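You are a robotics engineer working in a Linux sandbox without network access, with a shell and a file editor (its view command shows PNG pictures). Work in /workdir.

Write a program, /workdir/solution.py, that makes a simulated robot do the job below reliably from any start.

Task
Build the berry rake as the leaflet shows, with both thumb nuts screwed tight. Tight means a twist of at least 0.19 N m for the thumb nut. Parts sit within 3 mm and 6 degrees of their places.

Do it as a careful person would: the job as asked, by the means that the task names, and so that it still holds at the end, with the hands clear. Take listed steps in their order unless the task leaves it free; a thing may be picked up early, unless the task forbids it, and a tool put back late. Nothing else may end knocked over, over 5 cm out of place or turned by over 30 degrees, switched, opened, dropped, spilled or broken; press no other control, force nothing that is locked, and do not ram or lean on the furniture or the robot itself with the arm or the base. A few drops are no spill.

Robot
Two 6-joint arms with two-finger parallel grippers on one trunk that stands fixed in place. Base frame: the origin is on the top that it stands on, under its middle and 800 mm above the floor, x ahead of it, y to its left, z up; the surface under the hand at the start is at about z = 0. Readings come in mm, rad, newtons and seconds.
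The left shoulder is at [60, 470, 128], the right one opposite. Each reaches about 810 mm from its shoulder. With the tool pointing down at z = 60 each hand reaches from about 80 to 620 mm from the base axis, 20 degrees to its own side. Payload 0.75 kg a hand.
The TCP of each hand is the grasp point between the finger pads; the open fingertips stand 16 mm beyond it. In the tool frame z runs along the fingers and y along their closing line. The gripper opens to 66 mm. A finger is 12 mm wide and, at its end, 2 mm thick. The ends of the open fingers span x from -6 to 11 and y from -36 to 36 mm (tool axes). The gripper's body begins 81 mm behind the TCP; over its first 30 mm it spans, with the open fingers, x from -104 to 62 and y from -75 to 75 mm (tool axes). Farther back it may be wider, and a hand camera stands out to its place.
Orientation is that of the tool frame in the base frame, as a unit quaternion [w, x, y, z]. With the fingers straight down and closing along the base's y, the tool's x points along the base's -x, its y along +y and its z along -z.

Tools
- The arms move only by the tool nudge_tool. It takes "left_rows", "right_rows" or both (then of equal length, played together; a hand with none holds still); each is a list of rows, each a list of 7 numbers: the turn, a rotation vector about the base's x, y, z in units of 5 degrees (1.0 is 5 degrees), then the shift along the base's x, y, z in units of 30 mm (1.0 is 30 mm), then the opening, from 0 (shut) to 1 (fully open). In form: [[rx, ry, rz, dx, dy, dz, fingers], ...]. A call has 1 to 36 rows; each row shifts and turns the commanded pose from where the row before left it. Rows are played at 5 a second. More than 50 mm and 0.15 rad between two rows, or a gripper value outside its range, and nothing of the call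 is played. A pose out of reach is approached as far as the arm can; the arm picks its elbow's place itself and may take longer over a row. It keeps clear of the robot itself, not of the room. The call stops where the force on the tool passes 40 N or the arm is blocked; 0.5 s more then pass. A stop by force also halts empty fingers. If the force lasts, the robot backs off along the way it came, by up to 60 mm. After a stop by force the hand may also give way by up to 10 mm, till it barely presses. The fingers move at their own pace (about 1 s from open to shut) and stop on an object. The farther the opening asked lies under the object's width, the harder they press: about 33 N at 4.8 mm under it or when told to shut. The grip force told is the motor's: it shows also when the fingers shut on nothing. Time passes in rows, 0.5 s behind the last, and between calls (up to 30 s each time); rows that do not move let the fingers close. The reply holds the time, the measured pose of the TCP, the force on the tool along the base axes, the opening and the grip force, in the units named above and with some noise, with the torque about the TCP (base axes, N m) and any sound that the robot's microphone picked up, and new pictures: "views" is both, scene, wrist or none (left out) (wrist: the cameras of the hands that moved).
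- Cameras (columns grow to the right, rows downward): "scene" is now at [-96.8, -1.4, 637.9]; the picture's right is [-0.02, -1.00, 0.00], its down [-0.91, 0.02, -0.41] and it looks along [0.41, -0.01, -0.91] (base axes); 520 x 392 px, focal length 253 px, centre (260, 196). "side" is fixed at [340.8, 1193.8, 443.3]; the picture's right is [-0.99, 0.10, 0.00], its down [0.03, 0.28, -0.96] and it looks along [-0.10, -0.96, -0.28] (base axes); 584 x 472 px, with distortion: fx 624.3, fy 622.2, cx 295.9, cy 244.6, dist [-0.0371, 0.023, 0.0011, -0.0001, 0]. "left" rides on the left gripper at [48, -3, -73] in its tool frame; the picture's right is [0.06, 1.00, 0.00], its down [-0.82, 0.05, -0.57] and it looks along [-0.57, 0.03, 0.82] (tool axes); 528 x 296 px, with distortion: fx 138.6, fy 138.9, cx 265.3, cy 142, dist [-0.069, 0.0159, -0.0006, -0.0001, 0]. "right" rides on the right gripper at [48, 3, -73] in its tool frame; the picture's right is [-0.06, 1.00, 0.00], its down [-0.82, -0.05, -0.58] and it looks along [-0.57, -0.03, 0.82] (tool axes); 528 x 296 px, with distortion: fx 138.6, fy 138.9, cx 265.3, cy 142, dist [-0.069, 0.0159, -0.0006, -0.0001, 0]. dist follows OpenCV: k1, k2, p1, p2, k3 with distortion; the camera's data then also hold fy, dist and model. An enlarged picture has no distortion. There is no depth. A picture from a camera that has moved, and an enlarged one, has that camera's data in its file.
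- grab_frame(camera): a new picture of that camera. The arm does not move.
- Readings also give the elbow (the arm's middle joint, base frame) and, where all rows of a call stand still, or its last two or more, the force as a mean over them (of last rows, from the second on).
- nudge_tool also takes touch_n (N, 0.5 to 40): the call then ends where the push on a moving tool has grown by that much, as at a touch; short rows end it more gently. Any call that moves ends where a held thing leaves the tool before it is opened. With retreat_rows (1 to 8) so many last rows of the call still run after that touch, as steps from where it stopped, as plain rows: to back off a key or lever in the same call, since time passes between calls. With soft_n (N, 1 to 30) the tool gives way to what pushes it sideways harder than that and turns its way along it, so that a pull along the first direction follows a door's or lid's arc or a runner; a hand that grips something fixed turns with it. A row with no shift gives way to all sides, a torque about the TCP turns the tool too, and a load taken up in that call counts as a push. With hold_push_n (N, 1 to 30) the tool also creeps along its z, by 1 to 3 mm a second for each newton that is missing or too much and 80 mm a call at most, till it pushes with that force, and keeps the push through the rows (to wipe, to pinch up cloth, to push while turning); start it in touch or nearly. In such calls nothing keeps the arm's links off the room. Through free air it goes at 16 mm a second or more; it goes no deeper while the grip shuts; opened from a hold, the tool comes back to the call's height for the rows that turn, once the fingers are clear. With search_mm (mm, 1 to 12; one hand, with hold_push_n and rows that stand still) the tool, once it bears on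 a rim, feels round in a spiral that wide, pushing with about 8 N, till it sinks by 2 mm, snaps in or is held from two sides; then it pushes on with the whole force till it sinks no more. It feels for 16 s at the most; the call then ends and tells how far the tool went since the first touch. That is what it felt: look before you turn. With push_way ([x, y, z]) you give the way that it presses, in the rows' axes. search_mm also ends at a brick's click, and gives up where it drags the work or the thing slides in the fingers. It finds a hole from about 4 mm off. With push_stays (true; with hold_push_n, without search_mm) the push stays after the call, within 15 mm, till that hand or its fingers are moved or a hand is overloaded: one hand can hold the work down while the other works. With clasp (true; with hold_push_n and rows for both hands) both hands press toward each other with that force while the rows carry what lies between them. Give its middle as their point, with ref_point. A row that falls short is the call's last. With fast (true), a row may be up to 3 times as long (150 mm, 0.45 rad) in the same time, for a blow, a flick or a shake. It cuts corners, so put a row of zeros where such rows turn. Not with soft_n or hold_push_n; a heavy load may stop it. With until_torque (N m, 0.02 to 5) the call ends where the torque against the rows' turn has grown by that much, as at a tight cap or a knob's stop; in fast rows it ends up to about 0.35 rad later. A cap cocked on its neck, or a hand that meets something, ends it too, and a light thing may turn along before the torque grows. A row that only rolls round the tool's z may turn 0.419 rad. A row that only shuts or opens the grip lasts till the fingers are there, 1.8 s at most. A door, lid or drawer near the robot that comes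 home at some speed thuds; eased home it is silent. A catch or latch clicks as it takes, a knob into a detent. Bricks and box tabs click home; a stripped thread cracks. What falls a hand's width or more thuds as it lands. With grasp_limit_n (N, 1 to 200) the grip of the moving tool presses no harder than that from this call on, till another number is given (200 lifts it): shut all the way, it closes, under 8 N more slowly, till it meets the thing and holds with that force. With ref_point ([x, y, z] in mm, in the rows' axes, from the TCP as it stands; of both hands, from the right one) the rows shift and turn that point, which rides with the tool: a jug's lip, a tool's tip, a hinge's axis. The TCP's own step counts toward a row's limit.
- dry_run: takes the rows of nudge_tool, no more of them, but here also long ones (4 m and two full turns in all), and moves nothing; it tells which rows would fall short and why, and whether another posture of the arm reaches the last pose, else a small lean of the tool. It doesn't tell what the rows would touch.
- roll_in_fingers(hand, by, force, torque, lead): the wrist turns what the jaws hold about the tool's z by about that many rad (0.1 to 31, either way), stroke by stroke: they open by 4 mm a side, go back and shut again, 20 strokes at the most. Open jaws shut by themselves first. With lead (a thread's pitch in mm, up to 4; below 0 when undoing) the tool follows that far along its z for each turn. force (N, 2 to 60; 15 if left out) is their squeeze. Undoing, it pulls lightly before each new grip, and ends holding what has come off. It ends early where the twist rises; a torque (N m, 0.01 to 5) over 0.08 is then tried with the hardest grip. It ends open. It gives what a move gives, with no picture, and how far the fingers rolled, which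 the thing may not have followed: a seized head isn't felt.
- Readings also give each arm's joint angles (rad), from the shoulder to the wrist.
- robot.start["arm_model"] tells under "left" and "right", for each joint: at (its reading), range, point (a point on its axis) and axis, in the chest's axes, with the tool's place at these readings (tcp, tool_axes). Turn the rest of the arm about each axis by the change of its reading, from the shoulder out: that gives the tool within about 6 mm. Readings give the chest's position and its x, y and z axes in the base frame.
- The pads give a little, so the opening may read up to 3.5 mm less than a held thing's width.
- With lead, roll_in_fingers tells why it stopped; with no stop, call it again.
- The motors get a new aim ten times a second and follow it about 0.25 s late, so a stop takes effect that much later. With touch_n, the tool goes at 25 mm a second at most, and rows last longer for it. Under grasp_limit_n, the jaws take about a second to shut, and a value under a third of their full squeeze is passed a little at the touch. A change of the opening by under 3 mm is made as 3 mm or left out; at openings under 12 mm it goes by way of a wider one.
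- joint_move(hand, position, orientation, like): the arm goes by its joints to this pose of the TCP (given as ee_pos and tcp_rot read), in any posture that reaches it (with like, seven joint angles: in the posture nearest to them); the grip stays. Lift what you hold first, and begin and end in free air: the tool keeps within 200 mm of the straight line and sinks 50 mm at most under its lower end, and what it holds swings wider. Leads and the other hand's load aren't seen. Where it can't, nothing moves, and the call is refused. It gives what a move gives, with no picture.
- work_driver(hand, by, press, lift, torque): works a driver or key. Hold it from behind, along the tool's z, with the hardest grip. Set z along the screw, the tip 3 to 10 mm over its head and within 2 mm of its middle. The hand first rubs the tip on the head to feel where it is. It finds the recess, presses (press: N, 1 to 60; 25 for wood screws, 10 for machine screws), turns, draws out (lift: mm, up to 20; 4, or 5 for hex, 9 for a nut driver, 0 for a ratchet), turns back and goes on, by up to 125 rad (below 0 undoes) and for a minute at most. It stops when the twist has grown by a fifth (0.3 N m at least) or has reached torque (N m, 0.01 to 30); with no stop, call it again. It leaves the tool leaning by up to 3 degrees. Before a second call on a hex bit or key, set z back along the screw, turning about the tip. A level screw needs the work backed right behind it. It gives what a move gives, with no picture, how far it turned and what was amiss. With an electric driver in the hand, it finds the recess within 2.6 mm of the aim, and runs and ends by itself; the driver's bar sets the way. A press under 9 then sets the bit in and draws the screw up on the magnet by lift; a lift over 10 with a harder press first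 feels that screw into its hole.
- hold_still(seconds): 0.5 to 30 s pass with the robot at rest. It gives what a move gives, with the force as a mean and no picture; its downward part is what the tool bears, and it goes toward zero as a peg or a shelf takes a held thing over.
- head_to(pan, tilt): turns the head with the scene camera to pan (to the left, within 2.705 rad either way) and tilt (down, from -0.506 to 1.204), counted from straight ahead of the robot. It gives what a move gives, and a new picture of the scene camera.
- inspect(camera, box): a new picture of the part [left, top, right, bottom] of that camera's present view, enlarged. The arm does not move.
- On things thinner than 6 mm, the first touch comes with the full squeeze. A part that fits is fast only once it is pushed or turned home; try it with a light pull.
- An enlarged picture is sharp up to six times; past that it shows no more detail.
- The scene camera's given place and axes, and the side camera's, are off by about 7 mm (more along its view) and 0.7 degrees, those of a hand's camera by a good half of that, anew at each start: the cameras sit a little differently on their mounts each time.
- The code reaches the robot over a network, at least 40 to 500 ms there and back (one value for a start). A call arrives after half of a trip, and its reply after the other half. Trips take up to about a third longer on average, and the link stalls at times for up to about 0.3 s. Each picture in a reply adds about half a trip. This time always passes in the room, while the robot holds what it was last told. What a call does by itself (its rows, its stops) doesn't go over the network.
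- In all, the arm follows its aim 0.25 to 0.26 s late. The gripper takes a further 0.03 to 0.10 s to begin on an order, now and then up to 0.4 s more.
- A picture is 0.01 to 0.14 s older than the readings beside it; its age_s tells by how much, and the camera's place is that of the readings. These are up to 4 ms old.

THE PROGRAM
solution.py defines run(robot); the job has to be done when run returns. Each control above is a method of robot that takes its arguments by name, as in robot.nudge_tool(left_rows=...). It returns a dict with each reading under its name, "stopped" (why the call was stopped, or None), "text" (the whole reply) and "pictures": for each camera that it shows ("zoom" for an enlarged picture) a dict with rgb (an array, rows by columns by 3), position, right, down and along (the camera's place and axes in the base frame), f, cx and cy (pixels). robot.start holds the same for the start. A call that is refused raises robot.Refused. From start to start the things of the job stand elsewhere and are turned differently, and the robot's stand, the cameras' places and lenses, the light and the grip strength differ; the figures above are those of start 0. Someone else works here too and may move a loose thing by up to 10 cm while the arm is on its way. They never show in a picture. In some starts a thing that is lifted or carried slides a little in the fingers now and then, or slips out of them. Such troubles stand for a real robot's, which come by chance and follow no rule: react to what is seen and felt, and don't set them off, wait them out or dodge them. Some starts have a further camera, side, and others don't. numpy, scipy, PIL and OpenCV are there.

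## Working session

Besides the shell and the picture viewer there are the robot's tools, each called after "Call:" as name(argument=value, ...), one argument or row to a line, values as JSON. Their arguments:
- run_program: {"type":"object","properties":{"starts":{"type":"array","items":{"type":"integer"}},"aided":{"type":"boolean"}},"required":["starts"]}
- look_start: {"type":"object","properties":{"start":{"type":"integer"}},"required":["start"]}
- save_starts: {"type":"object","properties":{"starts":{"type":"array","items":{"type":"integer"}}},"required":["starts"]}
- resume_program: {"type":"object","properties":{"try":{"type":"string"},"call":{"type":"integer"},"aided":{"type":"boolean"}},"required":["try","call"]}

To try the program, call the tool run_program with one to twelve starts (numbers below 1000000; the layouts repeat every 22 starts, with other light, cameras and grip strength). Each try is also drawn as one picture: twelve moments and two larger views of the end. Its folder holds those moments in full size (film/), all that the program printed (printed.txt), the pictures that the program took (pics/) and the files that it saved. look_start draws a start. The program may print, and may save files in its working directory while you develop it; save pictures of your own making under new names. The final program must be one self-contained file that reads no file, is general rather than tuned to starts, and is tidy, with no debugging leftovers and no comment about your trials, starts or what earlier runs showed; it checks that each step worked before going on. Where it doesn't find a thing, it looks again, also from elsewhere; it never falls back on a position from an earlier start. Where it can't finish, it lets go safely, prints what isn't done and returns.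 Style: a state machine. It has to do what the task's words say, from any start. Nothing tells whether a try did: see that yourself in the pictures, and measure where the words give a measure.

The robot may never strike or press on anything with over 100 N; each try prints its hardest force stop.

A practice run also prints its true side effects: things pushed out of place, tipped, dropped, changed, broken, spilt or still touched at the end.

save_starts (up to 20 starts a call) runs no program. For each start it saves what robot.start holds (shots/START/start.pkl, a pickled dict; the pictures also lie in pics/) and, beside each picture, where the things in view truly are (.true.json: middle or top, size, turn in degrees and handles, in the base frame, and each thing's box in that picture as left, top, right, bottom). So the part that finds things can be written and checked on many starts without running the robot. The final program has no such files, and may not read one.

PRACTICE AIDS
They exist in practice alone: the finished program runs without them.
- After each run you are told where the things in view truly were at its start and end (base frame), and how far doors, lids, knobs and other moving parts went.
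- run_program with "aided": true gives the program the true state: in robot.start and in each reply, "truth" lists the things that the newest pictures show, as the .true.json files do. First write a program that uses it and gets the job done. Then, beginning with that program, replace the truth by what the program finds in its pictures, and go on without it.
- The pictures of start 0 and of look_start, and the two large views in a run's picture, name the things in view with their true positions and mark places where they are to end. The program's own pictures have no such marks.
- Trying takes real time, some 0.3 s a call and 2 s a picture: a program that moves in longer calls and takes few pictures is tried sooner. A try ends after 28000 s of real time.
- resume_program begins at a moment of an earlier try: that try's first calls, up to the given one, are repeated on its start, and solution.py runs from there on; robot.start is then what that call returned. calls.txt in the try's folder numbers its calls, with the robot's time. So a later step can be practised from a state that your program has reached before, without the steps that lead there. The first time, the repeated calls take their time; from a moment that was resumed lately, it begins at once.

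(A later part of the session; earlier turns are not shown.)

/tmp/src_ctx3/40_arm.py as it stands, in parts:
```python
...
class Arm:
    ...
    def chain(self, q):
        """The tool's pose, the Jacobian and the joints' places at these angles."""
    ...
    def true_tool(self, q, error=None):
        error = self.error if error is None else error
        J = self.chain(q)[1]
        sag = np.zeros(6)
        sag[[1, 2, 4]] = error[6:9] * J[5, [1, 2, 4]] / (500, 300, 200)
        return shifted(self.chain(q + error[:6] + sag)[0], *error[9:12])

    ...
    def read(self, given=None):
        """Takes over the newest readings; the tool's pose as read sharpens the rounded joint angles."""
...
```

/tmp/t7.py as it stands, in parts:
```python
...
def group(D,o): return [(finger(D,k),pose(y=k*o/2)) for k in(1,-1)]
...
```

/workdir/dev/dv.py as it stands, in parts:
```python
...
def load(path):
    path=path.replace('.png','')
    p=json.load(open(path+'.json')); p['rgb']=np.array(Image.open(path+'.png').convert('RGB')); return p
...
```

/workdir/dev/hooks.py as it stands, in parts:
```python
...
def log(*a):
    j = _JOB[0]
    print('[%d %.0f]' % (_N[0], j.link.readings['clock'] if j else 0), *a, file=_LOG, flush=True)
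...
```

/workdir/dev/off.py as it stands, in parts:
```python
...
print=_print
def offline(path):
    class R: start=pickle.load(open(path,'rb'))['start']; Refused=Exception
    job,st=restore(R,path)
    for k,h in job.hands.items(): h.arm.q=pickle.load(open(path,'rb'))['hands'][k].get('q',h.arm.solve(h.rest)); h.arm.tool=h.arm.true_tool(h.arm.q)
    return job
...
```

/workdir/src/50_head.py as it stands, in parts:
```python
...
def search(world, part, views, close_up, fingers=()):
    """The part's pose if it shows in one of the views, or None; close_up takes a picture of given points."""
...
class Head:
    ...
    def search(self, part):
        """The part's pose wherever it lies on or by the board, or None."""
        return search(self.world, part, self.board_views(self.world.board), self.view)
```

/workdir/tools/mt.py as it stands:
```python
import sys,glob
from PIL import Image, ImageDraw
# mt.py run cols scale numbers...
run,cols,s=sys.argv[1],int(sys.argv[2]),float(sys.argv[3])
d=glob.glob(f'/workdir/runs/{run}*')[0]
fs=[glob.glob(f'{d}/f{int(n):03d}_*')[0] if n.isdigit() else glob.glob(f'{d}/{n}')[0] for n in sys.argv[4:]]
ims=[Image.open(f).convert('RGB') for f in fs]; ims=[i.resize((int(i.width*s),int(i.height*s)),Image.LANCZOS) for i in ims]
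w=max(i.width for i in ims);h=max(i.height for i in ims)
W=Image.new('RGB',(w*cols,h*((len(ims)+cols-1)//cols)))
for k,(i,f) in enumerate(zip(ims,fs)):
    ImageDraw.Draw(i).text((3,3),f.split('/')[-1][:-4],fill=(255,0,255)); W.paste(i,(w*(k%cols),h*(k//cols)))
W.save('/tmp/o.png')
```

View /tmp/o.png

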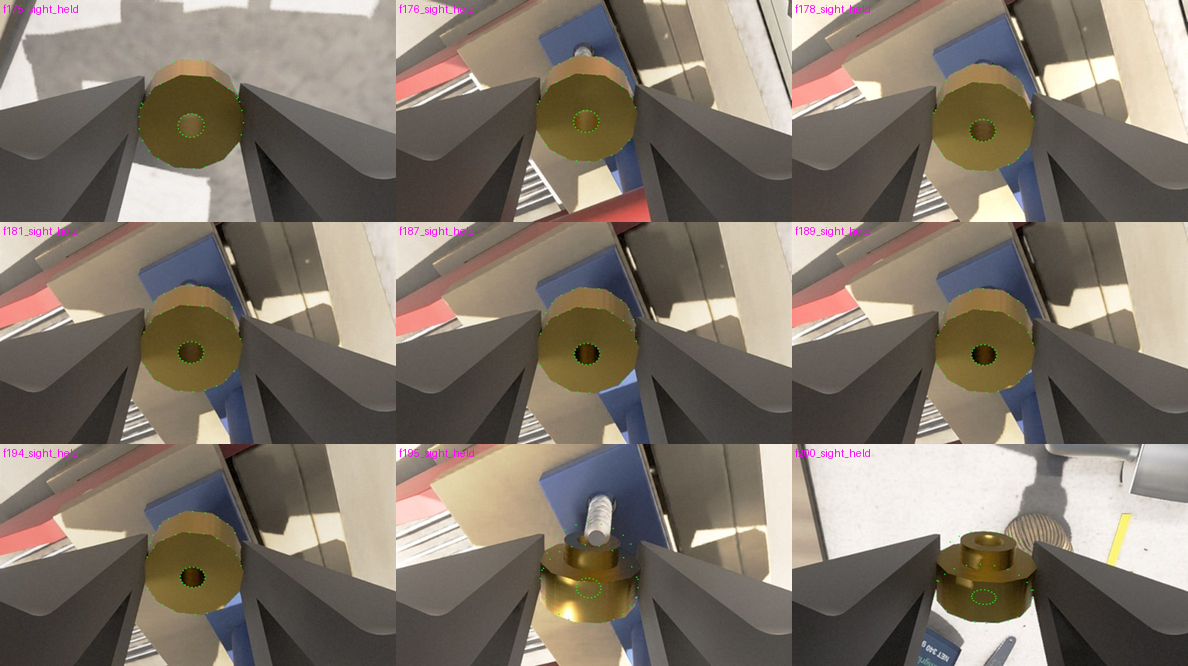

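```bash
cd /workdir && cat dev/off.py; sed -n '966,980p' runs/024_start47/calls.txt | cut -c1-220; ls runs/024_start47/state_*
```

```text
import glob,os,pickle,time
for f in sorted(glob.glob('/workdir/src/*.py')): exec(open(f).read())
os.makedirs('/tmp/off',exist_ok=True); os.chdir('/tmp/off')
exec(open('/workdir/dev/hooks.py').read())
print=_print
def offline(path):
    class R: start=pickle.load(open(path,'rb'))['start']; Refused=Exception
    job,st=restore(R,path)
    for k,h in job.hands.items(): h.arm.q=pickle.load(open(path,'rb'))['hands'][k].get('q',h.arm.solve(h.rest)); h.arm.tool=h.arm.true_tool(h.arm.q)
    return job
import json
exec(open('/workdir/dev/dv.py').read().split('\n',3)[3])
def zooms(run):
    d=glob.glob('/workdir/runs/'+run)[0]
    calls=[l.split() for l in open(d+'/calls.txt')]
    ins=[int(c[0]) for c in calls if c[3]=='inspect']
    zs=sorted(glob.glob(d+'/pics/*_zoom.png'),key=lambda f:int(f.split('/')[-1].split('_')[0]))
    return dict(zip(ins,zs))
def handview(arm,path):
    p=load(path); T=camera_pose(p)@inv(arm.given_mount)
    q=arm.solve(T); q=arm.q if q is None else q
    for _ in range(10):
        C,J,_=arm.chain(q); q=q+np.linalg.lstsq(J,twist_between(C,T),rcond=None)[0]
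    arm.q=q; arm.tool=arm.true_tool(q)
    return View(p,arm.tool@arm.mount())
966 1319.8 s nudge_tool
967 1321.0 s nudge_tool
968 1322.1 s nudge_tool
969 1323.3 s nudge_tool
970 1324.5 s nudge_tool
971 1325.6 s nudge_tool
972 1326.7 s nudge_tool
973 1327.9 s nudge_tool
974 1329.0 s nudge_tool
975 1330.2 s nudge_tool
976 1330.6 s inspect
977 1332.3 s nudge_tool
978 1333.7 s nudge_tool
979 1334.9 s nudge_tool
980 1336.0 s nudge_tool
runs/024_start47/state_1087.pkl
runs/024_start47/state_1095.pkl
runs/024_start47/state_1097.pkl
runs/024_start47/state_1099.pkl
runs/024_start47/state_1101.pkl
runs/024_start47/state_1103.pkl
runs/024_start47/state_1105.pkl
runs/024_start47/state_1107.pkl
runs/024_start47/state_145.pkl
runs/024_start47/state_147.pkl
runs/024_start47/state_154.pkl
runs/024_start47/state_168.pkl
runs/024_start47/state_197.pkl
runs/024_start47/state_199.pkl
runs/024_start47/state_205.pkl
runs/024_start47/state_224.pkl
runs/024_start47/state_257.pkl
runs/024_start47/state_259.pkl
runs/024_start47/state_265.pkl
runs/024_start47/state_277.pkl
runs/024_start47/state_314.pkl
runs/024_start47/state_316.pkl
runs/024_start47/state_320.pkl
runs/024_start47/state_331.pkl
runs/024_start47/state_359.pkl
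runs/024_start47/state_361.pkl
runs/024_start47/state_365.pkl
runs/024_start47/state_375.pkl
runs/024_start47/state_376.pkl
runs/024_start47/state_380.pkl
runs/024_start47/state_383.pkl
runs/024_start47/state_393.pkl
runs/024_start47/state_449.pkl
runs/024_start47/state_451.pkl
runs/024_start47/state_455.pkl
runs/024_start47/state_466.pkl
runs/024_start47/state_583.pkl
runs/024_start47/state_589.pkl
runs/024_start47/state_623.pkl
runs/024_start47/state_625.pkl
runs/024_start47/state_630.pkl
runs/024_start47/state_640.pkl
runs/024_start47/state_645.pkl
runs/024_start47/state_656.pkl
runs/024_start47/state_661.pkl
runs/024_start47/state_687.pkl
runs/024_start47/state_714.pkl
runs/024_start47/state_716.pkl
runs/024_start47/state_74.pkl
runs/024_start47/state_77.pkl
runs/024_start47/state_87.pkl
runs/024_start47/state_933.pkl
runs/024_start47/state_937.pkl
runs/024_start47/state_947.pkl
```

```bash
cd /workdir && cat > dev/dr.py <<'EOF'
import sys
exec(open('/workdir/dev/off.py').read())
def drives(run):
    f=open(glob.glob('/workdir/runs/'+run+'*')[0]+'/drives.pkl','rb'); out=[]
    while True:
        try: out.append(pickle.load(f))
        except EOFError: return out
if __name__=='__main__':
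    run,st,a,b=sys.argv[1],sys.argv[2],int(sys.argv[3]),int(sys.argv[4])
    job=offline(glob.glob('/workdir/runs/'+run+'*')[0]+'/state_%s.pkl'%st)
    for d in drives(run):
        if a<=d['n']<=b:
            arm=job.hands[d['arm']].arm
            t0,t1,w=(arm.true_tool(d[k])[:3,3] for k in ('q0','q1','want'))
            lag=(arm.chain(d['q1'])[0]-d['aim1'])[:3,3]
            print(d['n'],d['who'][:8],'from',t0.round(1),'want',(w-t0).round(1),'went',(t1-t0).round(1),'lag',lag.round(1),'F',d['F'].round(0))
EOF
python3 dev/dr.py 024_start47 947 960 1086
```

```text
960 settle from [340.1  -5.7 141.7] want [ 0.2 -0.3 -2.3] went [0.2 0.1 0.9] lag [-1.2  6.7 -4.8] F [-3.  6. -2.]
961 settle from [340.3  -5.6 142.6] want [ 0.1 -0.2 -3.2] went [ 0.3 -0.2 -7.6] lag [-0.   5.3 -9.1] F [  8. -12.   2.]
962 settle from [340.6  -5.7 135. ] want [-0.4 -0.1  4.4] went [-0.7  0.5 11.6] lag [-0.7  6.6 -6.4] F [-6. 10. -4.]
963 settle from [339.9  -5.2 146.6] want [ 0.3 -0.6 -7.2] went [ 1.3 -2.1 -8.1] lag [ 0.7  4.4 -5.4] F [ 5. -9.  3.]
964 settle from [341.2  -7.4 138.6] want [-0.9  1.5  0.8] went [-1.4  2.6 -0.2] lag [-0.2  6.1 -9.9] F [-5.  9. -5.]
965 settle from [339.8  -4.8 138.4] want [ 0.4 -1.1  1. ] went [ 0.5 -1.   0.1] lag [ -0.6   7.  -11. ] F [-2.  3. -4.]
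966 move from [340.3  -5.7 138.5] want [-0.  0. -3.] went [ 0.6 -0.9  0.2] lag [  1.    4.5 -10.9] F [  6. -11.   1.]
967 move from [340.9  -6.7 138.7] want [-0.6  1.  -3. ] went [-0.9  1.4 -4.5] lag [  0.7   5.  -12.4] F [ 1. -3. -4.]
968 move from [340.1  -5.3 134.1] want [ 0.2 -0.5 -3. ] went [0. 0. 0.] lag [ 0.5  5.6 -9.4] F [ 1. -2. -1.]
969 move from [340.1  -5.3 134.1] want [ 0.2 -0.5 -3. ] went [ 1.  -0.9 -7.2] lag [  1.2   5.1 -13.6] F [  9. -15.   1.]
970 move from [341.   -6.2 127. ] want [-0.7  0.4 -2.4] went [-0.1  0.   0.1] lag [  1.8   4.7 -11.2] F [  9. -14.   4.]
971 move from [340.9  -6.2 127. ] want [-0.6  0.4 -2.4] went [-0.1  0.1 -0.1] lag [ 2.3  4.4 -8.9] F [ 10. -14.   4.]
972 move from [340.8  -6.1 126.9] want [-0.5  0.4 -2.3] went [-0.   0.1 -0. ] lag [2.4 4.8 3.3] F [ 2. -3.  6.]
973 move from [340.8  -6.  126.9] want [-0.5  0.2 -2.3] went [ 0.  -0.1  0. ] lag [3.  4.5 5.6] F [-5.  9.  0.]
974 move from [340.9  -6.1 126.9] want [-0.6  0.3 -2.3] went [ 0.  -0.  -0.1] lag [3.5 4.1 7.8] F [ 6. -8. 11.]
977 move from [338.9  -2.5 139.2] want [-0.   0.   6.5] went [ 0.6 -1.1  4. ] lag [ 2.2  6.7 -3.2] F [-8. 13. -4.]
978 hover from [339.6  -3.7 143.2] want [-5.1  8.6 30. ] went [-4.4  7.2 28.5] lag [  3.3   4.6 -17.3] F [ 0. -0. -6.]
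979 hover from [335.2   3.5 171.7] want [ 5.4 -9.3  1.5] went [ 5.  -9.3  4.4] lag [ 0.3  4.2 -1.9] F [-4.  6. -2.]
980 hover from [340.1  -5.8 176.1] want [  0.5   0.  -12.5] went [  1.3  -0.9 -14. ] lag [  1.3   1.9 -13.2] F [ 11. -16.   4.]
984 move from [341.   -6.5 161.8] want [ -1.9   6.6 -10.2] went [-2.5  7.4 -9.9] lag [  0.3   2.9 -13. ] F [ 10. -15.   3.]
985 move from [338.5   0.9 151.9] want [  0.6  -0.8 -10.3] went [ 0.1 -0.3 -7.8] lag [-0.3  3.7  2.2] F [ 2. -3.  3.]
986 settle from [338.6   0.6 144.2] want [ 0.6 -0.4 -2.6] went [-0.1  1.2 -5.3] lag [-0.3  6.2 -1.2] F [-7. 10. -4.]
987 settle from [338.5   1.8 138.9] want [ 0.8 -1.7  2.8] went [ 1.5 -2.   1.9] lag [ 1.   7.4 -6.7] F [-6. 11. -6.]
991 move from [339.7  -0.2 140.4] want [-0. -0. -3.] went [ 0.1 -0.8 -1. ] lag [  1.9   4.9 -12.1] F [  9. -13.   2.]
992 move from [339.8  -1.  139.4] want [-0.1  0.8 -3. ] went [-0.4  0.1 -3.6] lag [  1.2   3.9 -12.6] F [  9. -15.   3.]
993 move from [339.4  -0.9 135.8] want [ 0.3  0.7 -3. ] went [ 0.5  0.9 -2.8] lag [  1.3   4.1 -12.4] F [  8. -14.   2.]
994 move from [339.9  -0.1 133. ] want [-0.1 -0.1 -3. ] went [-0.5  0.5 -1.4] lag [1.  4.8 1.9] F [-1.  1.  1.]
995 move from [339.4   0.5 131.6] want [ 0.3 -0.7 -3. ] went [ 0.5 -0.7 -2. ] lag [1.6 4.9 2.8] F [-1.  2.  2.]
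996 move from [340.   -0.3 129.6] want [-0.2  0.1 -3. ] went [-0.2  0.1 -2.4] lag [ 1.6  4.9 -9.3] F [  9. -14.   4.]
997 move from [339.8  -0.2 127.2] want [-0.  -0.  -2.5] went [ 0.1 -0.  -0. ] lag [1.8 4.8 5.8] F [ 2. -4.  8.]
998 move from [339.9  -0.2 127.2] want [-0.1  0.  -2.4] went [-0.   0.1  0. ] lag [2.5 4.  8.3] F [-2.  2.  6.]
999 move from [339.9  -0.2 127.2] want [-0.1 -0.  -2.4] went [ 0.  -0.1 -0.1] lag [1.8 5.2 8.1] F [-6. 10.  4.]
1000 move from [339.9  -0.2 127.1] want [-0.1  0.1 -2.3] went [-0.   0.1  0.1] lag [ 2.5  4.4 13.6] F [-5.  7.  8.]
1001 move from [339.9  -0.2 127.1] want [-0.1 -0.  -2.4] went [ 0.  -0.1 -0.1] lag [ 2.1  5.1 12.8] F [-5. 11.  8.]
1004 settle from [338.4   1.7 130.9] want [ 1.9 -2.2  2.1] went [ 2.4 -2.2  3.8] lag [  0.7   7.3 -12.6] F [-2.  3. -2.]
1005 settle from [340.8  -0.5 134.8] want [-0.4  0.  -1.8] went [ 0.3 -0.6 -5.2] lag [  2.7   5.7 -10.2] F [  9. -13.   2.]
1006 settle from [341.   -1.1 129.6] want [-0.8  0.7  3.3] went [-0.2  0.8  0. ] lag [  3.5   5.5 -14.3] F [  9. -16.   1.]
1007 settle from [340.8  -0.3 129.6] want [-0.6 -0.   3.3] went [-1.   1.1  0.1] lag [  3.    6.6 -17.5] F [ 1. -1. -4.]
1008 settle from [339.8   0.8 129.7] want [ 0.5 -1.2  3.3] went [-0.1 -0.8  5.2] lag [  1.8   7.4 -15.6] F [-2.  4. -4.]
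1009 settle from [339.7   0.  134.9] want [ 0.7 -0.3 -2. ] went [ 1.  -0.5 -3.2] lag [  1.8   6.3 -12.4] F [  9. -14.   4.]
1010 settle from [340.7  -0.5 131.7] want [-0.2  0.3  1.2] went [-0.5  0.8 -0.6] lag [  0.9   7.3 -16.3] F [ 1. -1. -3.]
1011 settle from [340.2   0.3 131.1] want [ 0.3 -0.5  1.9] went [ 0.2 -0.6  5.9] lag [  0.6   7.1 -12.1] F [-4.  7. -5.]
1012 settle from [340.4  -0.3 137. ] want [ 0. -0. -4.] went [ 0.4 -0.4 -0. ] lag [ 1.1  6.6 -2.3] F [ 3. -4.  4.]
1013 settle from [340.7  -0.7 136.9] want [-0.4  0.5 -4. ] went [ 0.4 -0.  -8.3] lag [ 2.   5.7 -7.2] F [  6. -10.   2.]
1014 settle from [341.1  -0.8 128.6] want [-0.8  0.5  4.3] went [-1.5  1.5  5.8] lag [  1.3   7.7 -10.3] F [-4.  8. -5.]
1015 settle from [339.6   0.7 134.5] want [ 0.7 -1.  -1.5] went [ 0.6 -1.  -0. ] lag [ 1.7  7.1 -7. ] F [ 7. -9.  3.]
1016 move from [340.2  -0.2 134.5] want [-0.  0. -3.] went [ 0.3  0.  -1.9] lag [  2.    7.1 -13. ] F [ 11. -14.   3.]
1017 move from [340.5  -0.2 132.6] want [-0.3 -0.  -3. ] went [ 0.1 -0.  -0.2] lag [  2.5   7.2 -10.3] F [  9. -12.   3.]
1018 move from [340.6  -0.2 132.4] want [-0.4 -0.  -3. ] went [ 0.2 -0.1 -5.1] lag [  3.7   7.5 -12.3] F [ 10. -16.   3.]
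1019 move from [340.7  -0.3 127.3] want [-0.5  0.1 -2.5] went [ 0.   0.  -0.1] lag [ 4.9  7.6 -0.7] F [  9. -10.   8.]
1020 move from [340.7  -0.3 127.2] want [-0.6  0.1 -2.4] went [-0.1  0.3 -0. ] lag [ 4.8  8.6 -1.4] F [-4.  9. -2.]
1021 move from [340.6  -0.  127.2] want [-0.4 -0.2 -2.4] went [-0.1 -0.1  0.1] lag [5.1 8.7 1.1] F [-8. 13. -2.]
1022 move from [340.5  -0.1 127.3] want [-0.3 -0.1 -2.5] went [ 0.  -0.1 -0.1] lag [ 5.5  7.9 -6.1] F [ 3. -2. -0.]
1023 move from [340.5  -0.1 127.2] want [-0.3 -0.1 -2.4] went [-0.1  0.  -0. ] lag [ 5.7  8.  -3.8] F [ 10. -12.   6.]
1026 settle from [335.    0.3 131.3] want [3.7 0.1 2. ] went [ 7.6 -0.8 -3.1] lag [  1.8   6.1 -15.4] F [ 10. -15.   0.]
1027 settle from [342.5  -0.5 128.2] want [-3.6  1.1  5. ] went [-2.3  0.1  6.8] lag [  4.2   5.4 -13.6] F [ 11. -14.   1.]
1028 settle from [340.3  -0.4 135. ] want [-1.3  1.  -1.8] went [-1.7  2.3 -0.7] lag [ 4.9  6.3 -9.6] F [ 0. -0. -3.]
1029 settle from [338.6   1.9 134.3] want [ 0.1 -1.6 -1. ] went [-0.2 -0.9 -0.6] lag [ 4.5  9.4 -0.1] F [-1.  6. -0.]
1030 settle from [338.5   1.  133.7] want [ 0.3 -0.5 -0.5] went [ 0.  -0.1 -0.4] lag [3.9 8.7 0. ] F [-5.  7. -1.]
1031 settle from [338.5   1.  133.3] want [ 0.3 -0.5  0. ] went [ 0.3  0.1 -0.1] lag [ 3.2  9.3 -2.3] F [-0.  3.  1.]
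1032 settle from [338.8   1.1 133.2] want [-0.1 -0.7  0.1] went [ 0.6 -0.9 -0.6] lag [ 3.4  9.1 -4.3] F [-2.  3. -1.]
1033 settle from [339.3   0.2 132.6] want [-0.7  0.3  0.6] went [-0.6  0.2  0.1] lag [ 3.3  8.9 -6.7] F [-5.  9. -4.]
1034 move from [338.7   0.3 132.7] want [ 0. -0. -3.] went [ 0.5 -1.2 -3.9] lag [  4.3   6.9 -11. ] F [  8. -11.   2.]
1035 move from [339.2  -0.9 128.8] want [-0.5  1.2 -3. ] went [-0.3  0.1 -0.2] lag [ 5.5  6.3 -8.1] F [ 4. -6.  0.]
1036 move from [339.   -0.8 128.6] want [-0.3  1.2 -3. ] went [-0.3  0.6 -1.4] lag [ 5.4  5.7 -6.6] F [ 10. -14.   5.]
1037 move from [338.7  -0.3 127.2] want [ 0.   0.6 -2.4] went [ 0.   0.  -0.1] lag [5.5 5.  8.4] F [ 5. -6. 10.]
1038 move from [338.7  -0.3 127.1] want [ 0.   0.6 -2.3] went [-0.   0.1  0. ] lag [ 5.4  4.5 10.7] F [-4.  7.  4.]
1039 move from [338.7  -0.1 127.1] want [ 0.   0.5 -2.3] went [-0.   0.   0.1] lag [ 4.8  4.9 10. ] F [-4.  7.  3.]
1042 move from [335.4   3.9 135.5] want [-0.   0.  10.1] went [ 0.6 -1.   9.3] lag [ 2.1  8.1 -2.8] F [-9. 14. -4.]
1043 hover from [336.    2.9 144.8] want [-0. -0. 30.] went [-0.2 -0.8 30.1] lag [ 2.1  7.6 -2.7] F [-9. 15. -6.]
1044 hover from [335.9   2.2 174.9] want [ 4.1 -1.9 -0.1] went [ 3.7 -4.2 -1.8] lag [  0.7   3.2 -13.9] F [ 5. -9.  0.]
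1045 hover from [339.6  -2.  173.1] want [ 0.4  2.3 -9.6] went [ 0.5  2.3 -8.9] lag [  0.3   3.  -13.1] F [ 10. -16.   3.]
1049 move from [340.2   0.7 164.2] want [ -4.5   4.7 -12.6] went [ -6.9   4.5 -11.7] lag [  2.1   5.6 -12.2] F [ 3. -5. -1.]
1050 move from [333.3   5.2 152.5] want [  2.4   0.2 -10.8] went [ 4.1  1.3 -8.8] lag [-0.4  4.5  2.2] F [ 2. -3.  3.]
1051 settle from [337.5   6.5 143.7] want [-1.9 -1.  -2.1] went [-2.2 -0.8 -1.9] lag [ 3.3  7.  -0.4] F [-0. -0.  1.]
1055 settle from [335.    5.8 141.7] want [ 0.7  0.4 -2.1] went [ 0.2 -0.1  0.1] lag [1.5 6.2 1.7] F [-2.  2.  0.]
1056 settle from [335.3   5.7 141.9] want [ 0.4  0.6 -2.3] went [ 0.5  0.7 -1.8] lag [1.1 5.8 2.3] F [-3.  2. -1.]
1057 move from [335.8   6.4 140.1] want [ 0. -0. -3.] went [ 0.5 -0.5 -2.7] lag [ 1.7  5.1 -9.7] F [ 10. -12.   3.]
1058 move from [336.3   5.9 137.4] want [-0.5  0.5 -3. ] went [-0.7 -0.3 -4.2] lag [ -0.5   3.2 -11. ] F [ 10. -15.   3.]
1059 move from [335.6   5.6 133.2] want [ 0.2  0.8 -3. ] went [ 0.2  0.1 -0.9] lag [-0.5  2.5 -9. ] F [  7. -13.   1.]
1060 move from [335.7   5.7 132.2] want [ 0.   0.7 -3. ] went [-0.4  0.6 -3.8] lag [-1.   2.5 -9.8] F [  9. -14.   1.]
1061 move from [335.3   6.4 128.4] want [ 0.5  0.1 -3. ] went [-0.   0.2 -1.1] lag [-1.8  2.4 -7.8] F [  7. -13.   3.]
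1062 move from [335.3   6.5 127.3] want [ 0.5 -0.1 -2.5] went [ 0.   0.1 -0.2] lag [-2.2  2.5  6.8] F [ 1. -1.  7.]
1063 move from [335.3   6.6 127.1] want [ 0.5 -0.2 -2.3] went [ 0.1 -0.1 -0. ] lag [-3.7  4.3  6. ] F [-3.  3.  7.]
1064 move from [335.3   6.5 127.1] want [ 0.4 -0.1 -2.3] went [ 0.2 -0.1  0.1] lag [-3.6  3.8  8.4] F [-10.  12.   3.]
1065 move from [335.5   6.5 127.2] want [ 0.3 -0.  -2.4] went [ 0.1  0.  -0.2] lag [-3.1  3.  13.7] F [ 2. -4. 15.]
1068 move from [336.   10.3 131.4] want [-0.3 -5.9  2. ] went [ 2.4 -6.   7. ] lag [-0.5  8.1 -1.5] F [-8. 12. -3.]
1069 settle from [338.4   4.2 138.4] want [-2.5  0.3 -5. ] went [-0.1 -1.  -0.4] lag [3.8 5.9 3.2] F [ 5. -7.  7.]
1070 settle from [338.3   3.2 138. ] want [-2.4  1.5 -4.7] went [ 0.   0.2 -0.1] lag [7.2 5.1 5. ] F [  7. -10.   8.]
1071 settle from [338.4   3.4 137.9] want [-2.8  1.2 -4.4] went [-4.7  2.7 -0. ] lag [8.8 8.3 6.9] F [-1.  3.  5.]
1072 settle from [333.7   6.1 137.9] want [ 1.8 -1.6 -4.6] went [-1.4  0.3  0.1] lag [ 3.9 11.   8.7] F [-7. 11.  5.]
1073 settle from [332.3   6.4 138. ] want [ 3.1 -2.2 -4.6] went [ 1.1 -3.7 -0.5] lag [ 1.1  8.7 12.9] F [-8. 14.  6.]
1074 settle from [333.4   2.7 137.5] want [ 2.1  1.7 -4.1] went [ 0.1 -0.5 -0.2] lag [-3.7  2.8 16.9] F [-8. 10.  9.]
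1075 settle from [333.5   2.2 137.3] want [ 2.1  2.2 -3.9] went [-0.6 -0.8 -0.9] lag [-6.2 -0.2 17.1] F [ 2. -5. 15.]
1076 settle from [332.9   1.4 136.4] want [ 2.8  3.  -3.1] went [-0.2 -0.3 -0.5] lag [-9.  -3.5 18. ] F [ 3. -9. 17.]
1077 settle from [332.7   1.1 135.9] want [ 3.   3.5 -2.5] went [ 0.2 -0.1 -0. ] lag [-11.6  -7.2  18.3] F [  3. -11.  16.]
1078 settle from [332.9   1.  135.8] want [ 2.8  3.6 -2.7] went [0.1 0.4 0. ] lag [-14.  -10.5  19.2] F [  4. -14.  16.]
1079 settle from [333.    1.4 135.8] want [ 2.5  2.9 -2.4] went [ 0.4  2.5 -0. ] lag [-15.7  -9.7  18.7] F [-6. -1. 12.]
1080 settle from [333.4   3.9 135.8] want [ 2.2  0.3 -2.4] went [ 0.3  0.2 -0. ] lag [-17.1  -9.3  21.1] F [-7.  3. 13.]
1081 settle from [333.7   4.1 135.8] want [ 1.8  0.2 -2.4] went [-0.6 -1.  -1.9] lag [-18.4 -10.9  21.7] F [ -0. -10.  17.]
1082 settle from [333.1   3.1 133.9] want [ 2.6  1.4 -0.5] went [-0.4 -0.3 -0.8] lag [-21.  -12.1  21.9] F [-6. -5. 16.]
1083 settle from [332.7   2.8 133. ] want [3.  1.6 0.4] went [ 0.3  0.  -1.1] lag [-23.8 -13.6  18. ] F [-8. -2. 12.]
1084 settle from [333.    2.8 132. ] want [2.4 1.6 1.5] went [ 4.4  3.2 -0.1] lag [-21.3 -11.8   9.8] F [  1. -13.  11.]
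1085 move from [337.4   6.  131.9] want [ 0. -0. -3.] went [ 0.1  0.3 -0.1] lag [-20.8 -12.   15.2] F [-2. -7. 12.]
1086 move from [337.5   6.3 131.8] want [-0.1 -0.3 -3. ] went [ -0.1  -0.2 -11.3] lag [-21.1 -11.   16.2] F [-7. -1. 11.]
```

```bash
cd /workdir && for s in 44 47 50 53 55 56; do echo "## $s"; grep -n -B7 -A14 "STOPPED.*held thing" runs/024_start$s/log.txt | grep -v "CHOOSE\|LOCATE\|== PLAN\|TEXT\|PRINT" | sed 's/^[0-9]*[-:]//; s/  */ /g' | cut -c1-120 | head -17; done
```

```text
## 44
[526 752] fit f129_confirm.jpg match 0.84 n 59 [-0.1 -0. 0.03 -0.44 1.21 -0.22]
[527 752] fit f130_confirm.jpg match 0.87 n 62 [-0.06 0.03 0.01 0.02 0.03 -0.08]
[527 752] == PICK first nut right cost 1.3 lean 0 yaw 60 ->[ 345.64 -102.07 95.02]
[530 760] fit f131_sight_part.jpg match 0.71 n 61 [-0.24 0.66 0.07 -0.44 1.46 0.39]
[532 763] fit f132_sight_part.jpg match 0.69 n 62 [ 0.16 -0.54 0.03 0.24 -0.19 -0.4 ]
[536 769] grip 0.0 -> 24.9 force 30
[537 771] STOPPED nudge_tool stopped in row 6 (right hand): the held thing left the tool; the commanded pose is now the 
[537 771] == RECOVER 
[541 780] fit f133_find_rake.jpg match 0.61 n 580 [-0.07 -0.15 -0. 0.26 -0.12 0.05]
[541 780] body [331.8 -52. 13. ] yaw -0.6 tilt 0.0
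[542 780] fit f134_confirm.jpg match 0.88 n 62 [-0.05 0. 0. 0.02 0.02 -0.07]
[545 780] identify f135_identify.jpg first nut match 0.86 n 59 [234.27 67.37 19.71] yaw 1 tilt 0
[545 780] == PICK first nut right cost 1.2 lean 0 yaw 31 ->[ 345.8 -102.16 95. ]
[548 790] fit f136_sight_part.jpg match 0.75 n 59 [-0.22 -0.09 -0.15 -0.05 -0.13 1.3 ]
[550 792] fit f137_sight_part.jpg match 0.71 n 62 [-0.25 -0.08 -0.04 0.09 -0.18 -0.12]
[554 798] settle True 4 [[0.2, -0.9, -1.0]]
[561 807] settle True 7 [[-0.3, -0.1, 0.0]]
## 47
[365 483] == PICK top right cost 3.3 lean 0 yaw 90 ->[324.88 -47.51 78.93]
[368 489] fit f092_sight_part.jpg match 0.81 n 152 [ 0.14 -0.14 0.1 -0.11 0.03 -0.35]
[370 491] fit f093_sight_part.jpg match 0.82 n 149 [ 0.03 0.04 0.03 -0.2 0.28 -0.13]
[373 496] grip 0.0 -> 56.9 force 33
[375 498] fit f094_sight_held.jpg match 0.72 n 142 [ 0.06 0.05 -0.29 0.08 -0.3 -0.34]
[375 498] == FIT 
[376 502] STOPPED nudge_tool stopped in row 6 (right hand): the held thing left the tool; the commanded pose is now the 
[376 502] == RECOVER 
[380 509] fit f095_find_rake.jpg match 0.55 n 800 [ 0.04 0.27 -0.12 0.6 -0.36 -0.45]
[380 509] body [325.9 -47.9 13. ] yaw 0.2 tilt 0.0
[383 509] identify f096_identify.jpg top match 0.74 n 260 [ 359.84 -226.15 24.69] yaw -4 tilt 1
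[383 509] == PICK top right cost 3.6 lean 0 yaw -94 ->[325.36 -47.91 79. ]
[386 518] fit f097_sight_part.jpg match 0.77 n 154 [ 0.6 0.34 0.33 -2.77 0.62 2.65]
[388 520] fit f098_sight_part.jpg match 0.78 n 151 [ 0.05 0.04 0.09 0.06 -0.25 0.08]
[391 525] grip 0.0 -> 56.9 force 33
[393 527] fit f099_sight_held.jpg match 0.74 n 147 [-0.1 -0.04 -0.05 0.09 0.1 -0.05]
[393 527] == FIT 
## 50
[354 524] fit f088_sight_part.jpg match 0.80 n 150 [ 0.03 -0.03 0.04 0.15 -0.01 0.11]
[357 529] grip 0.0 -> 56.8 force 33
[359 532] fit f089_sight_held.jpg match 0.74 n 143 [ 0.1 -0.01 -0.12 0.14 -0.14 -0.08]
[359 532] == FIT 
[364 539] fit f090_sight_held.jpg match 0.69 n 218 [-0.31 0.03 -0.11 -0.03 0.14 0.11]
[365 539] fit f091_sight_rake.jpg match 0.67 n 373 [-0.01 0.19 -0.03 0.5 0.26 -0.47]
[365 539] body [332.2 -58.8 12.9] yaw -0.6 tilt 0.1
[367 546] STOPPED nudge_tool stopped in row 2 (right hand): the held thing left the tool; the commanded pose is now the 
[367 546] == RECOVER 
[371 554] fit f092_find_rake.jpg match 0.44 n 792 [ 0.08 -0.24 -0.09 0.36 0.26 -0.42]
[372 554] fit f093_find_rake.jpg match 0.46 n 801 [ 0.1 -0.29 -0.1 -0.01 0.29 -0.22]
[373 554] fit f094_find_rake.jpg match 0.43 n 792 [-0.03 -0.24 0.03 0.57 -0.07 -0.37]
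[373 554] == RECOVER 
[374 554] fit f095_find_rake.jpg match 0.42 n 793 [ 0.08 -0.29 -0.08 0.39 0.28 -0.5 ]
[375 554] fit f096_find_rake.jpg match 0.45 n 802 [ 0.09 -0.36 -0.06 0.18 0.33 -0.2 ]
[376 554] fit f097_find_rake.jpg match 0.43 n 792 [-0.05 -0.18 -0.01 0.37 -0.1 -0.35]
[376 554] == RECOVER 
## 53
[802 966] == PICK second nut left cost 6.5 lean 45 yaw -20 ->[233.39 -44.4 13. ]
[805 975] fit f146_sight_part.jpg match 0.79 n 62 [ 0.08 -0.28 0.78 0.35 1.14 0.8 ]
[808 977] fit f147_sight_part.jpg match 0.68 n 61 [ 0.19 -0.13 -0.25 0.06 0.05 -0.13]
[809 979] grip 33.5 -> 33.5 force 0
[815 985] settle True 4 [[-0.2, 0.1, 0.2]]
[816 986] grip 0.0 -> 24.3 force 32
[817 989] STOPPED nudge_tool stopped in row 7 (left hand): the held thing left the tool; the commanded pose is now the m
[817 989] == RECOVER 
[821 996] fit f148_find_rake.jpg match 0.57 n 559 [-0.09 0.03 0.14 0.88 -0.18 -0.48]
[821 996] body [ 316.2 -206.6 13. ] yaw 0.1 tilt 0.0
[823 996] == SCOUT 
[854 1049] identify f149_identify.jpg second nut match 0.79 n 62 [175.47 40.76 9.89] yaw 149 tilt 29
[854 1049] == PICK second nut right cost 0.0 lean 0 yaw 4 ->[ 330.59 -156.6 95. ]
[858 1061] fit f150_sight_part.jpg match 0.80 n 54 [-0.2 -0.67 -0.05 0.07 -0.85 -0.11]
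[860 1062] fit f151_sight_part.jpg match 0.74 n 61 [ 0.37 0.07 0.24 0.24 -0.34 0.17]
[867 1070] grip 0.0 -> 24.2 force 33
[869 1072] fit f152_sight_held.jpg match 0.82 n 55 [-0.02 0.12 -0.03 0.19 -0.06 0.11]
## 55
[316 402] fit f092_confirm.jpg match 0.81 n 254 [ 0.05 0.03 0.03 0.3 -0.33 -0.39]
[316 402] == PICK top right cost 3.3 lean 0 yaw 90 ->[ 324.98 -261.98 78.94]
[318 406] fit f093_sight_part.jpg match 0.82 n 171 [ 0.35 -0.19 0.11 0.11 -0.25 -0.21]
[320 408] fit f094_sight_part.jpg match 0.83 n 156 [-0.03 0.03 -0.05 -0.19 0.18 0.3 ]
[324 414] grip 0.0 -> 56.9 force 30
[325 416] STOPPED nudge_tool stopped in row 7 (right hand): the held thing left the tool; the commanded pose is now the 
[325 416] == RECOVER 
[329 423] fit f095_find_rake.jpg match 0.62 n 708 [-0.09 -0.02 -0.06 0.25 -0.57 -0.4 ]
[329 423] body [ 325.7 -262.6 13. ] yaw 0.4 tilt 0.0
[332 423] identify f096_identify.jpg top match 0.38 n 288 [ 251.39 -572.81 18.26] yaw -89 tilt 2
[333 423] identify f097_identify.jpg top match 0.42 n 243 [211.23 -58.52 15.39] yaw -1 tilt 4
[334 423] identify f098_identify.jpg top match 0.82 n 251 [ 363.38 -438.37 22.39] yaw -1 tilt 1
[334 423] == PICK top right cost 3.4 lean 0 yaw -91 ->[ 325.16 -262.57 79. ]
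[336 430] fit f099_sight_part.jpg match 0.81 n 154 [ 0.35 0.45 0.41 -4.15 3.29 5.65]
[338 432] fit f100_sight_part.jpg match 0.80 n 161 [ 0.04 -0.08 0. 0.05 -0.13 -0.01]
[341 437] grip 0.0 -> 56.9 force 30
## 56
[332 371] == PICK top right cost 3.3 lean 0 yaw 90 ->[ 322.59 -249.14 79.08]
[334 375] fit f086_sight_part.jpg match 0.86 n 170 [ 0.11 -0.17 0.03 0.2 0.39 0.27]
[336 377] fit f087_sight_part.jpg match 0.86 n 151 [ 0.02 0.16 -0.1 -0.2 -0.3 0.05]
[342 384] grip 0.0 -> 56.9 force 30
[344 386] fit f088_sight_held.jpg match 0.82 n 143 [ 0.01 0.03 0.07 -0.11 -0.43 -0.16]
[344 386] == FIT 
[345 389] STOPPED nudge_tool stopped in row 4 (right hand): the held thing left the tool; the commanded pose is now the 
[345 389] == RECOVER 
[349 395] fit f089_find_rake.jpg match 0.52 n 706 [-0.24 0.31 -0.3 0.44 0.23 0.09]
[349 395] body [ 323.4 -249. 13. ] yaw 1.5 tilt 0.0
[352 395] identify f090_identify.jpg top match 0.69 n 264 [ 367.95 -423.32 22.42] yaw 0 tilt 1
[352 395] == PICK top right cost 3.4 lean 0 yaw -90 ->[ 322.95 -248.99 79. ]
[354 400] fit f091_sight_part.jpg match 0.80 n 151 [ 0.84 0.3 0.25 -3.82 3.5 5.92]
[356 402] fit f092_sight_part.jpg match 0.79 n 164 [-0.05 0.02 0.03 0.04 -0.53 -0.13]
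[362 410] grip 0.0 -> 56.9 force 31
[364 412] fit f093_sight_held.jpg match 0.77 n 149 [-0.08 0.02 -0.04 0.02 -0.07 0.06]
[364 412] == FIT 
```

```bash
cd /workdir && cat src/25_parts.py; grep -n "def grasp" -A8 src/10_geom.py; grep -h "PRINT slid" runs/02[014]*/log.txt | sed 's/.*slid//' | head -30
```

```text
# ---------------------------------------------------------------- the kit (mm)
# Every part has its z up and its x toward the rake's back, as it sits in the finished rake.

TINE_SPACING = 6.96


def _body():
    solids = [box((-57.5, 57.5), (-76, 76), (0, 10)),
              box((49.3, 57.5), (-60.5, 60.5), (10, 65.8)),
              box((30.5, 49.3), (-60.5, 60.5), (58.8, 65.8))]
    for k in (1, -1):
        solids += [box((-57.5, 48), (55.1 * k, 61.05 * k), (10, 20)),
                   box((-57.5, 48), (69.95 * k, 76 * k), (10, 20)),
                   box((-57.5, -43), (61.05 * k, 69.95 * k), (10, 20)),
                   box((38, 48), (61.05 * k, 69.95 * k), (10, 20)),
                   lathe([(3, 10), (3, 97), (2, 98)], pose(14.5, 50 * k)),
                   lathe([(3, 10), (3, 26.5), (1.8, 28)], pose(-43.5, 35 * k))]
    return Shape(solids)


def _comb():
    bar = box((-10.9, 10.9), (-52.7, 52.7), (0, 14))
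    tines = []
    for y in np.arange(-7, 8) * TINE_SPACING:
        tines += [rod((-10.9, y, 4), (-66.3, y, 4), 1.0, 12, 0.08), rod((-66.3, y, 4), (-80.8, y, 10.3), 1.0, 12, 0.08)]
    rough = [bar, box((-66, -11), (-50, 50), (3, 5)), slab([(-66, 3), (-66, 5), (-81, 11.3), (-81, 9.3)], (-50, 50))]
    return Shape([bar] + tines, [((0, y, 14), 3.75, 1) for y in (35, -35)], rough)


def _side():
    ys = (-3.95, 3.95)
    return Shape([slab([(-89.9, 10.2), (-89.9, 20), (-10.2, 56), (5.4, 56), (7.6, 53.8), (7.6, 10.2)], ys),
                  box((7.6, 14.4), ys, (10.2, 47)),
                  slab([(14.4, 10.2), (14.4, 53.8), (16.6, 56), (89.9, 56), (89.9, 10.2)], ys),
                  box((-10, 70), ys, (0, 10.2))])


def _gate():
    return Shape([lathe([(2.75, -69.3), (2.75, 69.3)], pose(rx=90)),
                  lathe([(4.25, -52), (4.25, 52)], pose(rx=90)),
                  box((-1.25, 1.25), (-52, 52), (-30, -2))])


def _handle():
    return Shape([box((-12.9, 12.9), (-62, 62), (0, 6)),
                  lathe([(8, 6), (8, 47)]),
                  lathe([(8, -45), (11, -42), (11, 42), (8, 45)], pose(z=47, ry=90))],
                 [((0, y, 6), 4.0, 1) for y in (50, -50)])


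def _board():
    solids = [box((-112.5, 112.5), (-350, 350), (0, 13))]
    for k in (1, -1):
        solids += [box((x + 4.8 * k, x + 11.5 * k), (170.2, 249.8), (13, 29)) for x in (30, 85)]
        solids.append(box((-75 + 1.8 * k, -75 + 8.6 * k), (-190, -110), (13, 24)))
    return Shape(solids)


BODY, COMB, SIDE, GATE, HANDLE, BOARD = _body(), _comb(), _side(), _gate(), _handle(), _board()
TOP = Shape([box((-29, 29), (-72, 72), (0, 10))], [((15, y, 10), 3.75, 1) for y in (50, -50)])
NUT = Shape([lathe([(12.85, 5), (12.85, 16)]), lathe([(6.8, 0), (6.8, 5)])], [((0, 0, 16), 3.2, 1), ((0, 0, 0), 3.2, -1)])
HOLDERS = Shape(BOARD.solids[1:])
BOARD_TOP = 13.0

# Where the board's holders present their parts, in the board's frame.
BODY_HOME = pose(32.5, 0, 13)
SIDE_HOMES = (pose(30, 240, 13, rz=-90), pose(85, 240, 13, rz=-90))
GATE_HOME = pose(-75, -150, 43)
TOP_HOME = pose(65, -172, 23)
HANDLE_HOME = pose(48, -300, 13, rz=90)

# Where the leaflet puts the parts, in the body's frame.
COMB_SEAT = pose(-43.5, 0, 10)
SIDE_SEATS = {'right': pose(-32.5, -65.5, 10), 'left': pose(-32.5, 65.5, 10)}
GATE_SEAT = pose(-21.5, 0, 59.75)
TOP_SEAT = pose(-0.5, 0, 66)
HANDLE_SEAT = pose(14.5, 0, 76)
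NUT_SEATS = {'right': pose(14.5, -50, 82), 'left': pose(14.5, 50, 82)}
SIDE_TONGUE = [(-10, 0, 0), (70, 0, 0)]
SLOT_DEPTH = 10.0
THREAD_LENGTH, THREAD_PITCH = 5.0, 1.0
TIGHT = 0.19


# ---------------------------------------------------------------- the gripper, in the tool frame

def _finger(k, margin=0.0):
    """One finger with its tip at y = 0, as the hand's camera sees it."""
    def level(z, xs, ys):
        return [(x + dx, k * (y + dy), z) for x, dx in zip(xs, (-margin, margin)) for y, dy in zip(ys, (-margin, margin))]
    wedge = level(16 + margin, (-2.5, 7.5), (0, 1.1)) + level(-34, (-24.5, 15.6), (7.3, 30.2))
    root = level(-34, (-18, 20), (4, 19)) + level(-52, (-25, 30), (6, 26)) + level(-75, (-28, 32), (6, 30))
    return Shape([Solid(wedge), Solid(root, weight=0)])


def _lattice(xs, ys, zs, step=13.0):
    axes = [np.linspace(a, b, int(np.ceil(abs(b - a) / step)) + 1) for a, b in (xs, ys, zs)]
    return np.stack(np.meshgrid(*axes), axis=-1).reshape(-1, 3)


FINGERS = {k: _finger(k) for k in (1, -1)}
FINGER_MASKS = {k: _finger(k, 0.7) for k in (1, -1)}
TIP_X, TIP_Z = 2.5, 16.0
FINGER_CLOUD = np.vstack([_lattice((TIP_X - half, TIP_X + half), (0.1 * h, min(1 + 0.47 * h, 26)), (TIP_Z - h,) * 2, 6.0)
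                          for h in (0, 3, 7, 12, 18, 24, 30, 37, 45, 55, 65, 78, 90) for half in [min(5 + 0.345 * h, 28)]])
PALM_CLOUD = np.vstack([_lattice((-20, 25), (-75, 75), (-81, -108), 16), _lattice((30, 62), (-12, 12), (-62, -100)),
                        _lattice((-112, -56), (-24, 24), (-92, -140), 25), _lattice((-30, 30), (-30, 30), (-120, -220), 35)])


def gripper_cloud(opening):
    finger = FINGER_CLOUD + (0, opening / 2, 0)
    return np.vstack([finger, finger * (1, -1, 1), PALM_CLOUD])


def grasp(x, y, z, yaw, lean=0.0):
    """The tool's pose with its fingertips at a point, pointing down and leaning about its closing line.

    With yaw 0 the fingers close along y and the hand's camera is on the -x side;
    a lean above 0 moves the wrist to the camera's side.
    """
    return pose(x, y, z, rz=yaw) @ pose(ry=180 - lean) @ pose(-TIP_X, 0, -TIP_Z)
 handle [ 4.  0. -0.  0. -0.  1.]
 second nut [-0.  4. -0.  0.  0.  3.]
 gate [-0. -9. -0.  0. -0.  0.]
 far side [ 0.  6. -0. -0. -0.  6.]
 near side [ 0.  6. -0. -0.  0. -1.]
 near side [ 0. -1. -0. -1.  0.  4.]
 far side [ 0.  5.  0.  0.  0. -1.]
 far side [-0. -6.  1. -1. -0.  2.]
 far side [ -0. -11.  -1.   0.  -0.  -0.]
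 far side [-0. -7. -0. -0. -0. -0.]
 far side [ 0. 21.  0.  0. -0. -2.]
```

```bash
cd /workdir && python3 tools/mt.py 024_start50 2 0.7 89 90 91 92
```

```text
(no output)
```

View /tmp/o.png

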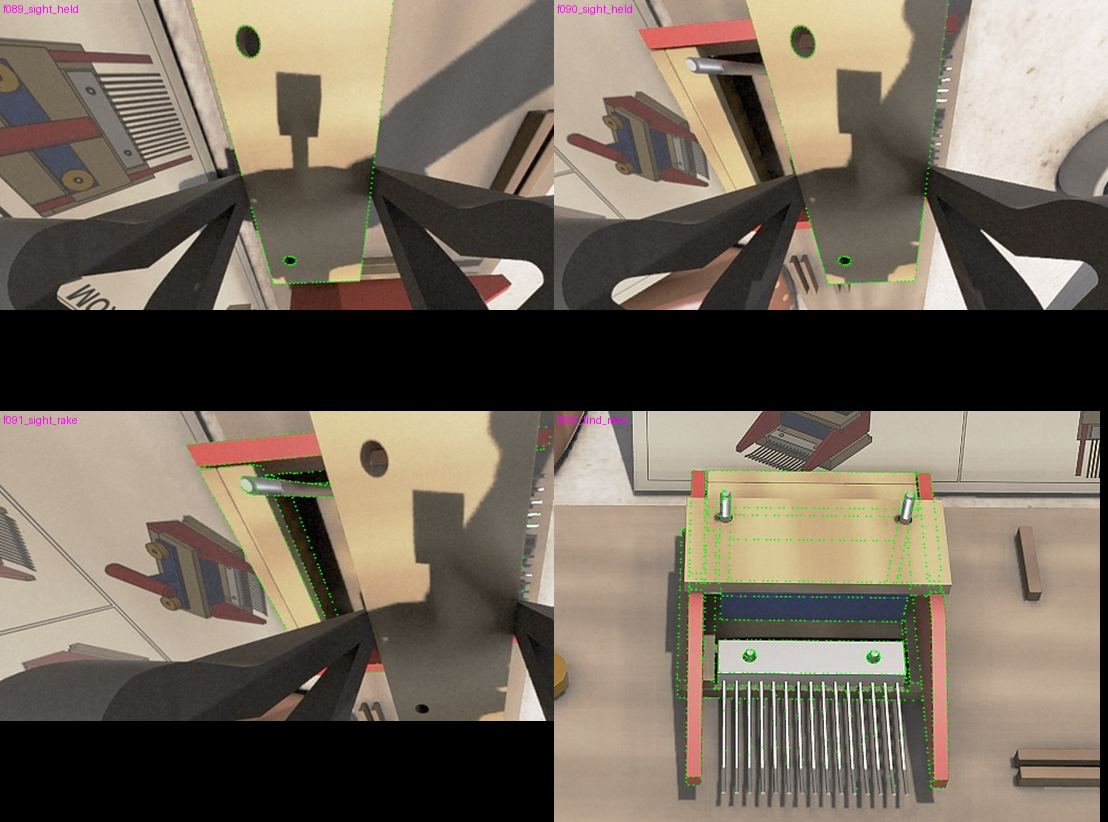

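```bash
cd /workdir && cat > tools/slides.py <<'EOF'
import re,sys,glob
import numpy as np
for f in sorted(sum((glob.glob('/workdir/runs/%s*/log.txt'%r) for r in sys.argv[1:]),[])):
    out=[];part=None;sunk=False
    for l in open(f):
        m=re.search(r'== PICK (.*?) (right|left)',l)
        if m: part=m.group(1);sunk=False;t0=None
        if 'grip 0.0' in l: t0=float(l.split()[1][:-1]); sunk=False
        if ' sink ' in l: sunk=True
        if 'STOPPED' in l and 'left the tool' in l: out.append('%s:DROP@%.0fs'%(part,float(l.split()[1][:-1])-(t0 or 0)))
        if 'sight_held.jpg' in l and not sunk:
            v=np.array(l[l.rindex('[')+1:l.rindex(']')].split(),float)
            if np.linalg.norm(v[3:])>1.2 or np.linalg.norm(v[:3])>2.5: out.append('%s:%.0fdeg/%.1f,z%.1f@%.0fs'%(part,np.linalg.norm(v[:3]),np.hypot(*v[3:5]),v[5],float(l.split()[1][:-1])-t0))
    print(f.split('/')[-2],' '.join(out))
EOF
python3 tools/slides.py 019 020 021 024
```

```text
019_start1 
019_start16 
020_start1 
021_start20 near side:1deg/0.1,z-4.5@10s near side:0deg/0.9,z-1.8@13s second nut:DROP@5s
021_start21 far side:3deg/0.3,z-1.8@10s
021_start22 
021_start24 
021_start27 near side:2deg/1.4,z1.2@2s far side:0deg/1.1,z-0.6@2s
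021_start28 near side:0deg/1.8,z-2.2@2s near side:1deg/1.9,z-2.4@11s near side:1deg/0.5,z1.1@14s far side:1deg/0.8,z-1.7@2s far side:1deg/1.6,z-2.6@12s
021_start31 
021_start34 
024_start44 near side:0deg/0.7,z-1.6@3s far side:0deg/0.8,z-1.2@11s first nut:DROP@2s second nut:DROP@212s
024_start45 near side:1deg/0.9,z-1.2@11s far side:1deg/0.9,z-1.3@11s
024_start46 far side:0deg/1.0,z-1.3@12s
024_start47 near side:1deg/0.8,z-1.3@11s near side:3deg/1.4,z-1.2@9s near side:1deg/0.5,z-1.6@14s far side:1deg/1.7,z-2.1@10s top:DROP@6s top:2deg/0.8,z-2.2@9s top:1deg/0.8,z-2.2@16s second nut:4deg/0.2,z-3.0@11s
024_start49 gate:4deg/1.3,z-0.9@2s
024_start50 far side:1deg/1.4,z-1.7@12s top:DROP@17s
024_start51 near side:0deg/0.9,z-1.6@12s
024_start53 near side:1deg/0.6,z-2.4@10s far side:2deg/1.2,z-2.3@10s handle:3deg/0.2,z-0.7@11s second nut:DROP@3s
024_start55 near side:2deg/1.2,z-0.4@11s far side:4deg/1.1,z-0.9@10s far side:3deg/0.4,z-0.5@14s top:DROP@2s
024_start56 near side:2deg/1.1,z-1.1@11s far side:1deg/1.3,z-1.6@9s top:DROP@5s
024_start57 near side:0deg/1.1,z-1.1@10s near side:1deg/0.2,z-1.2@14s far side:6deg/0.6,z-2.5@10s far side:8deg/0.3,z-1.0@16s
024_start61 near side:1deg/1.1,z-1.8@10s
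```

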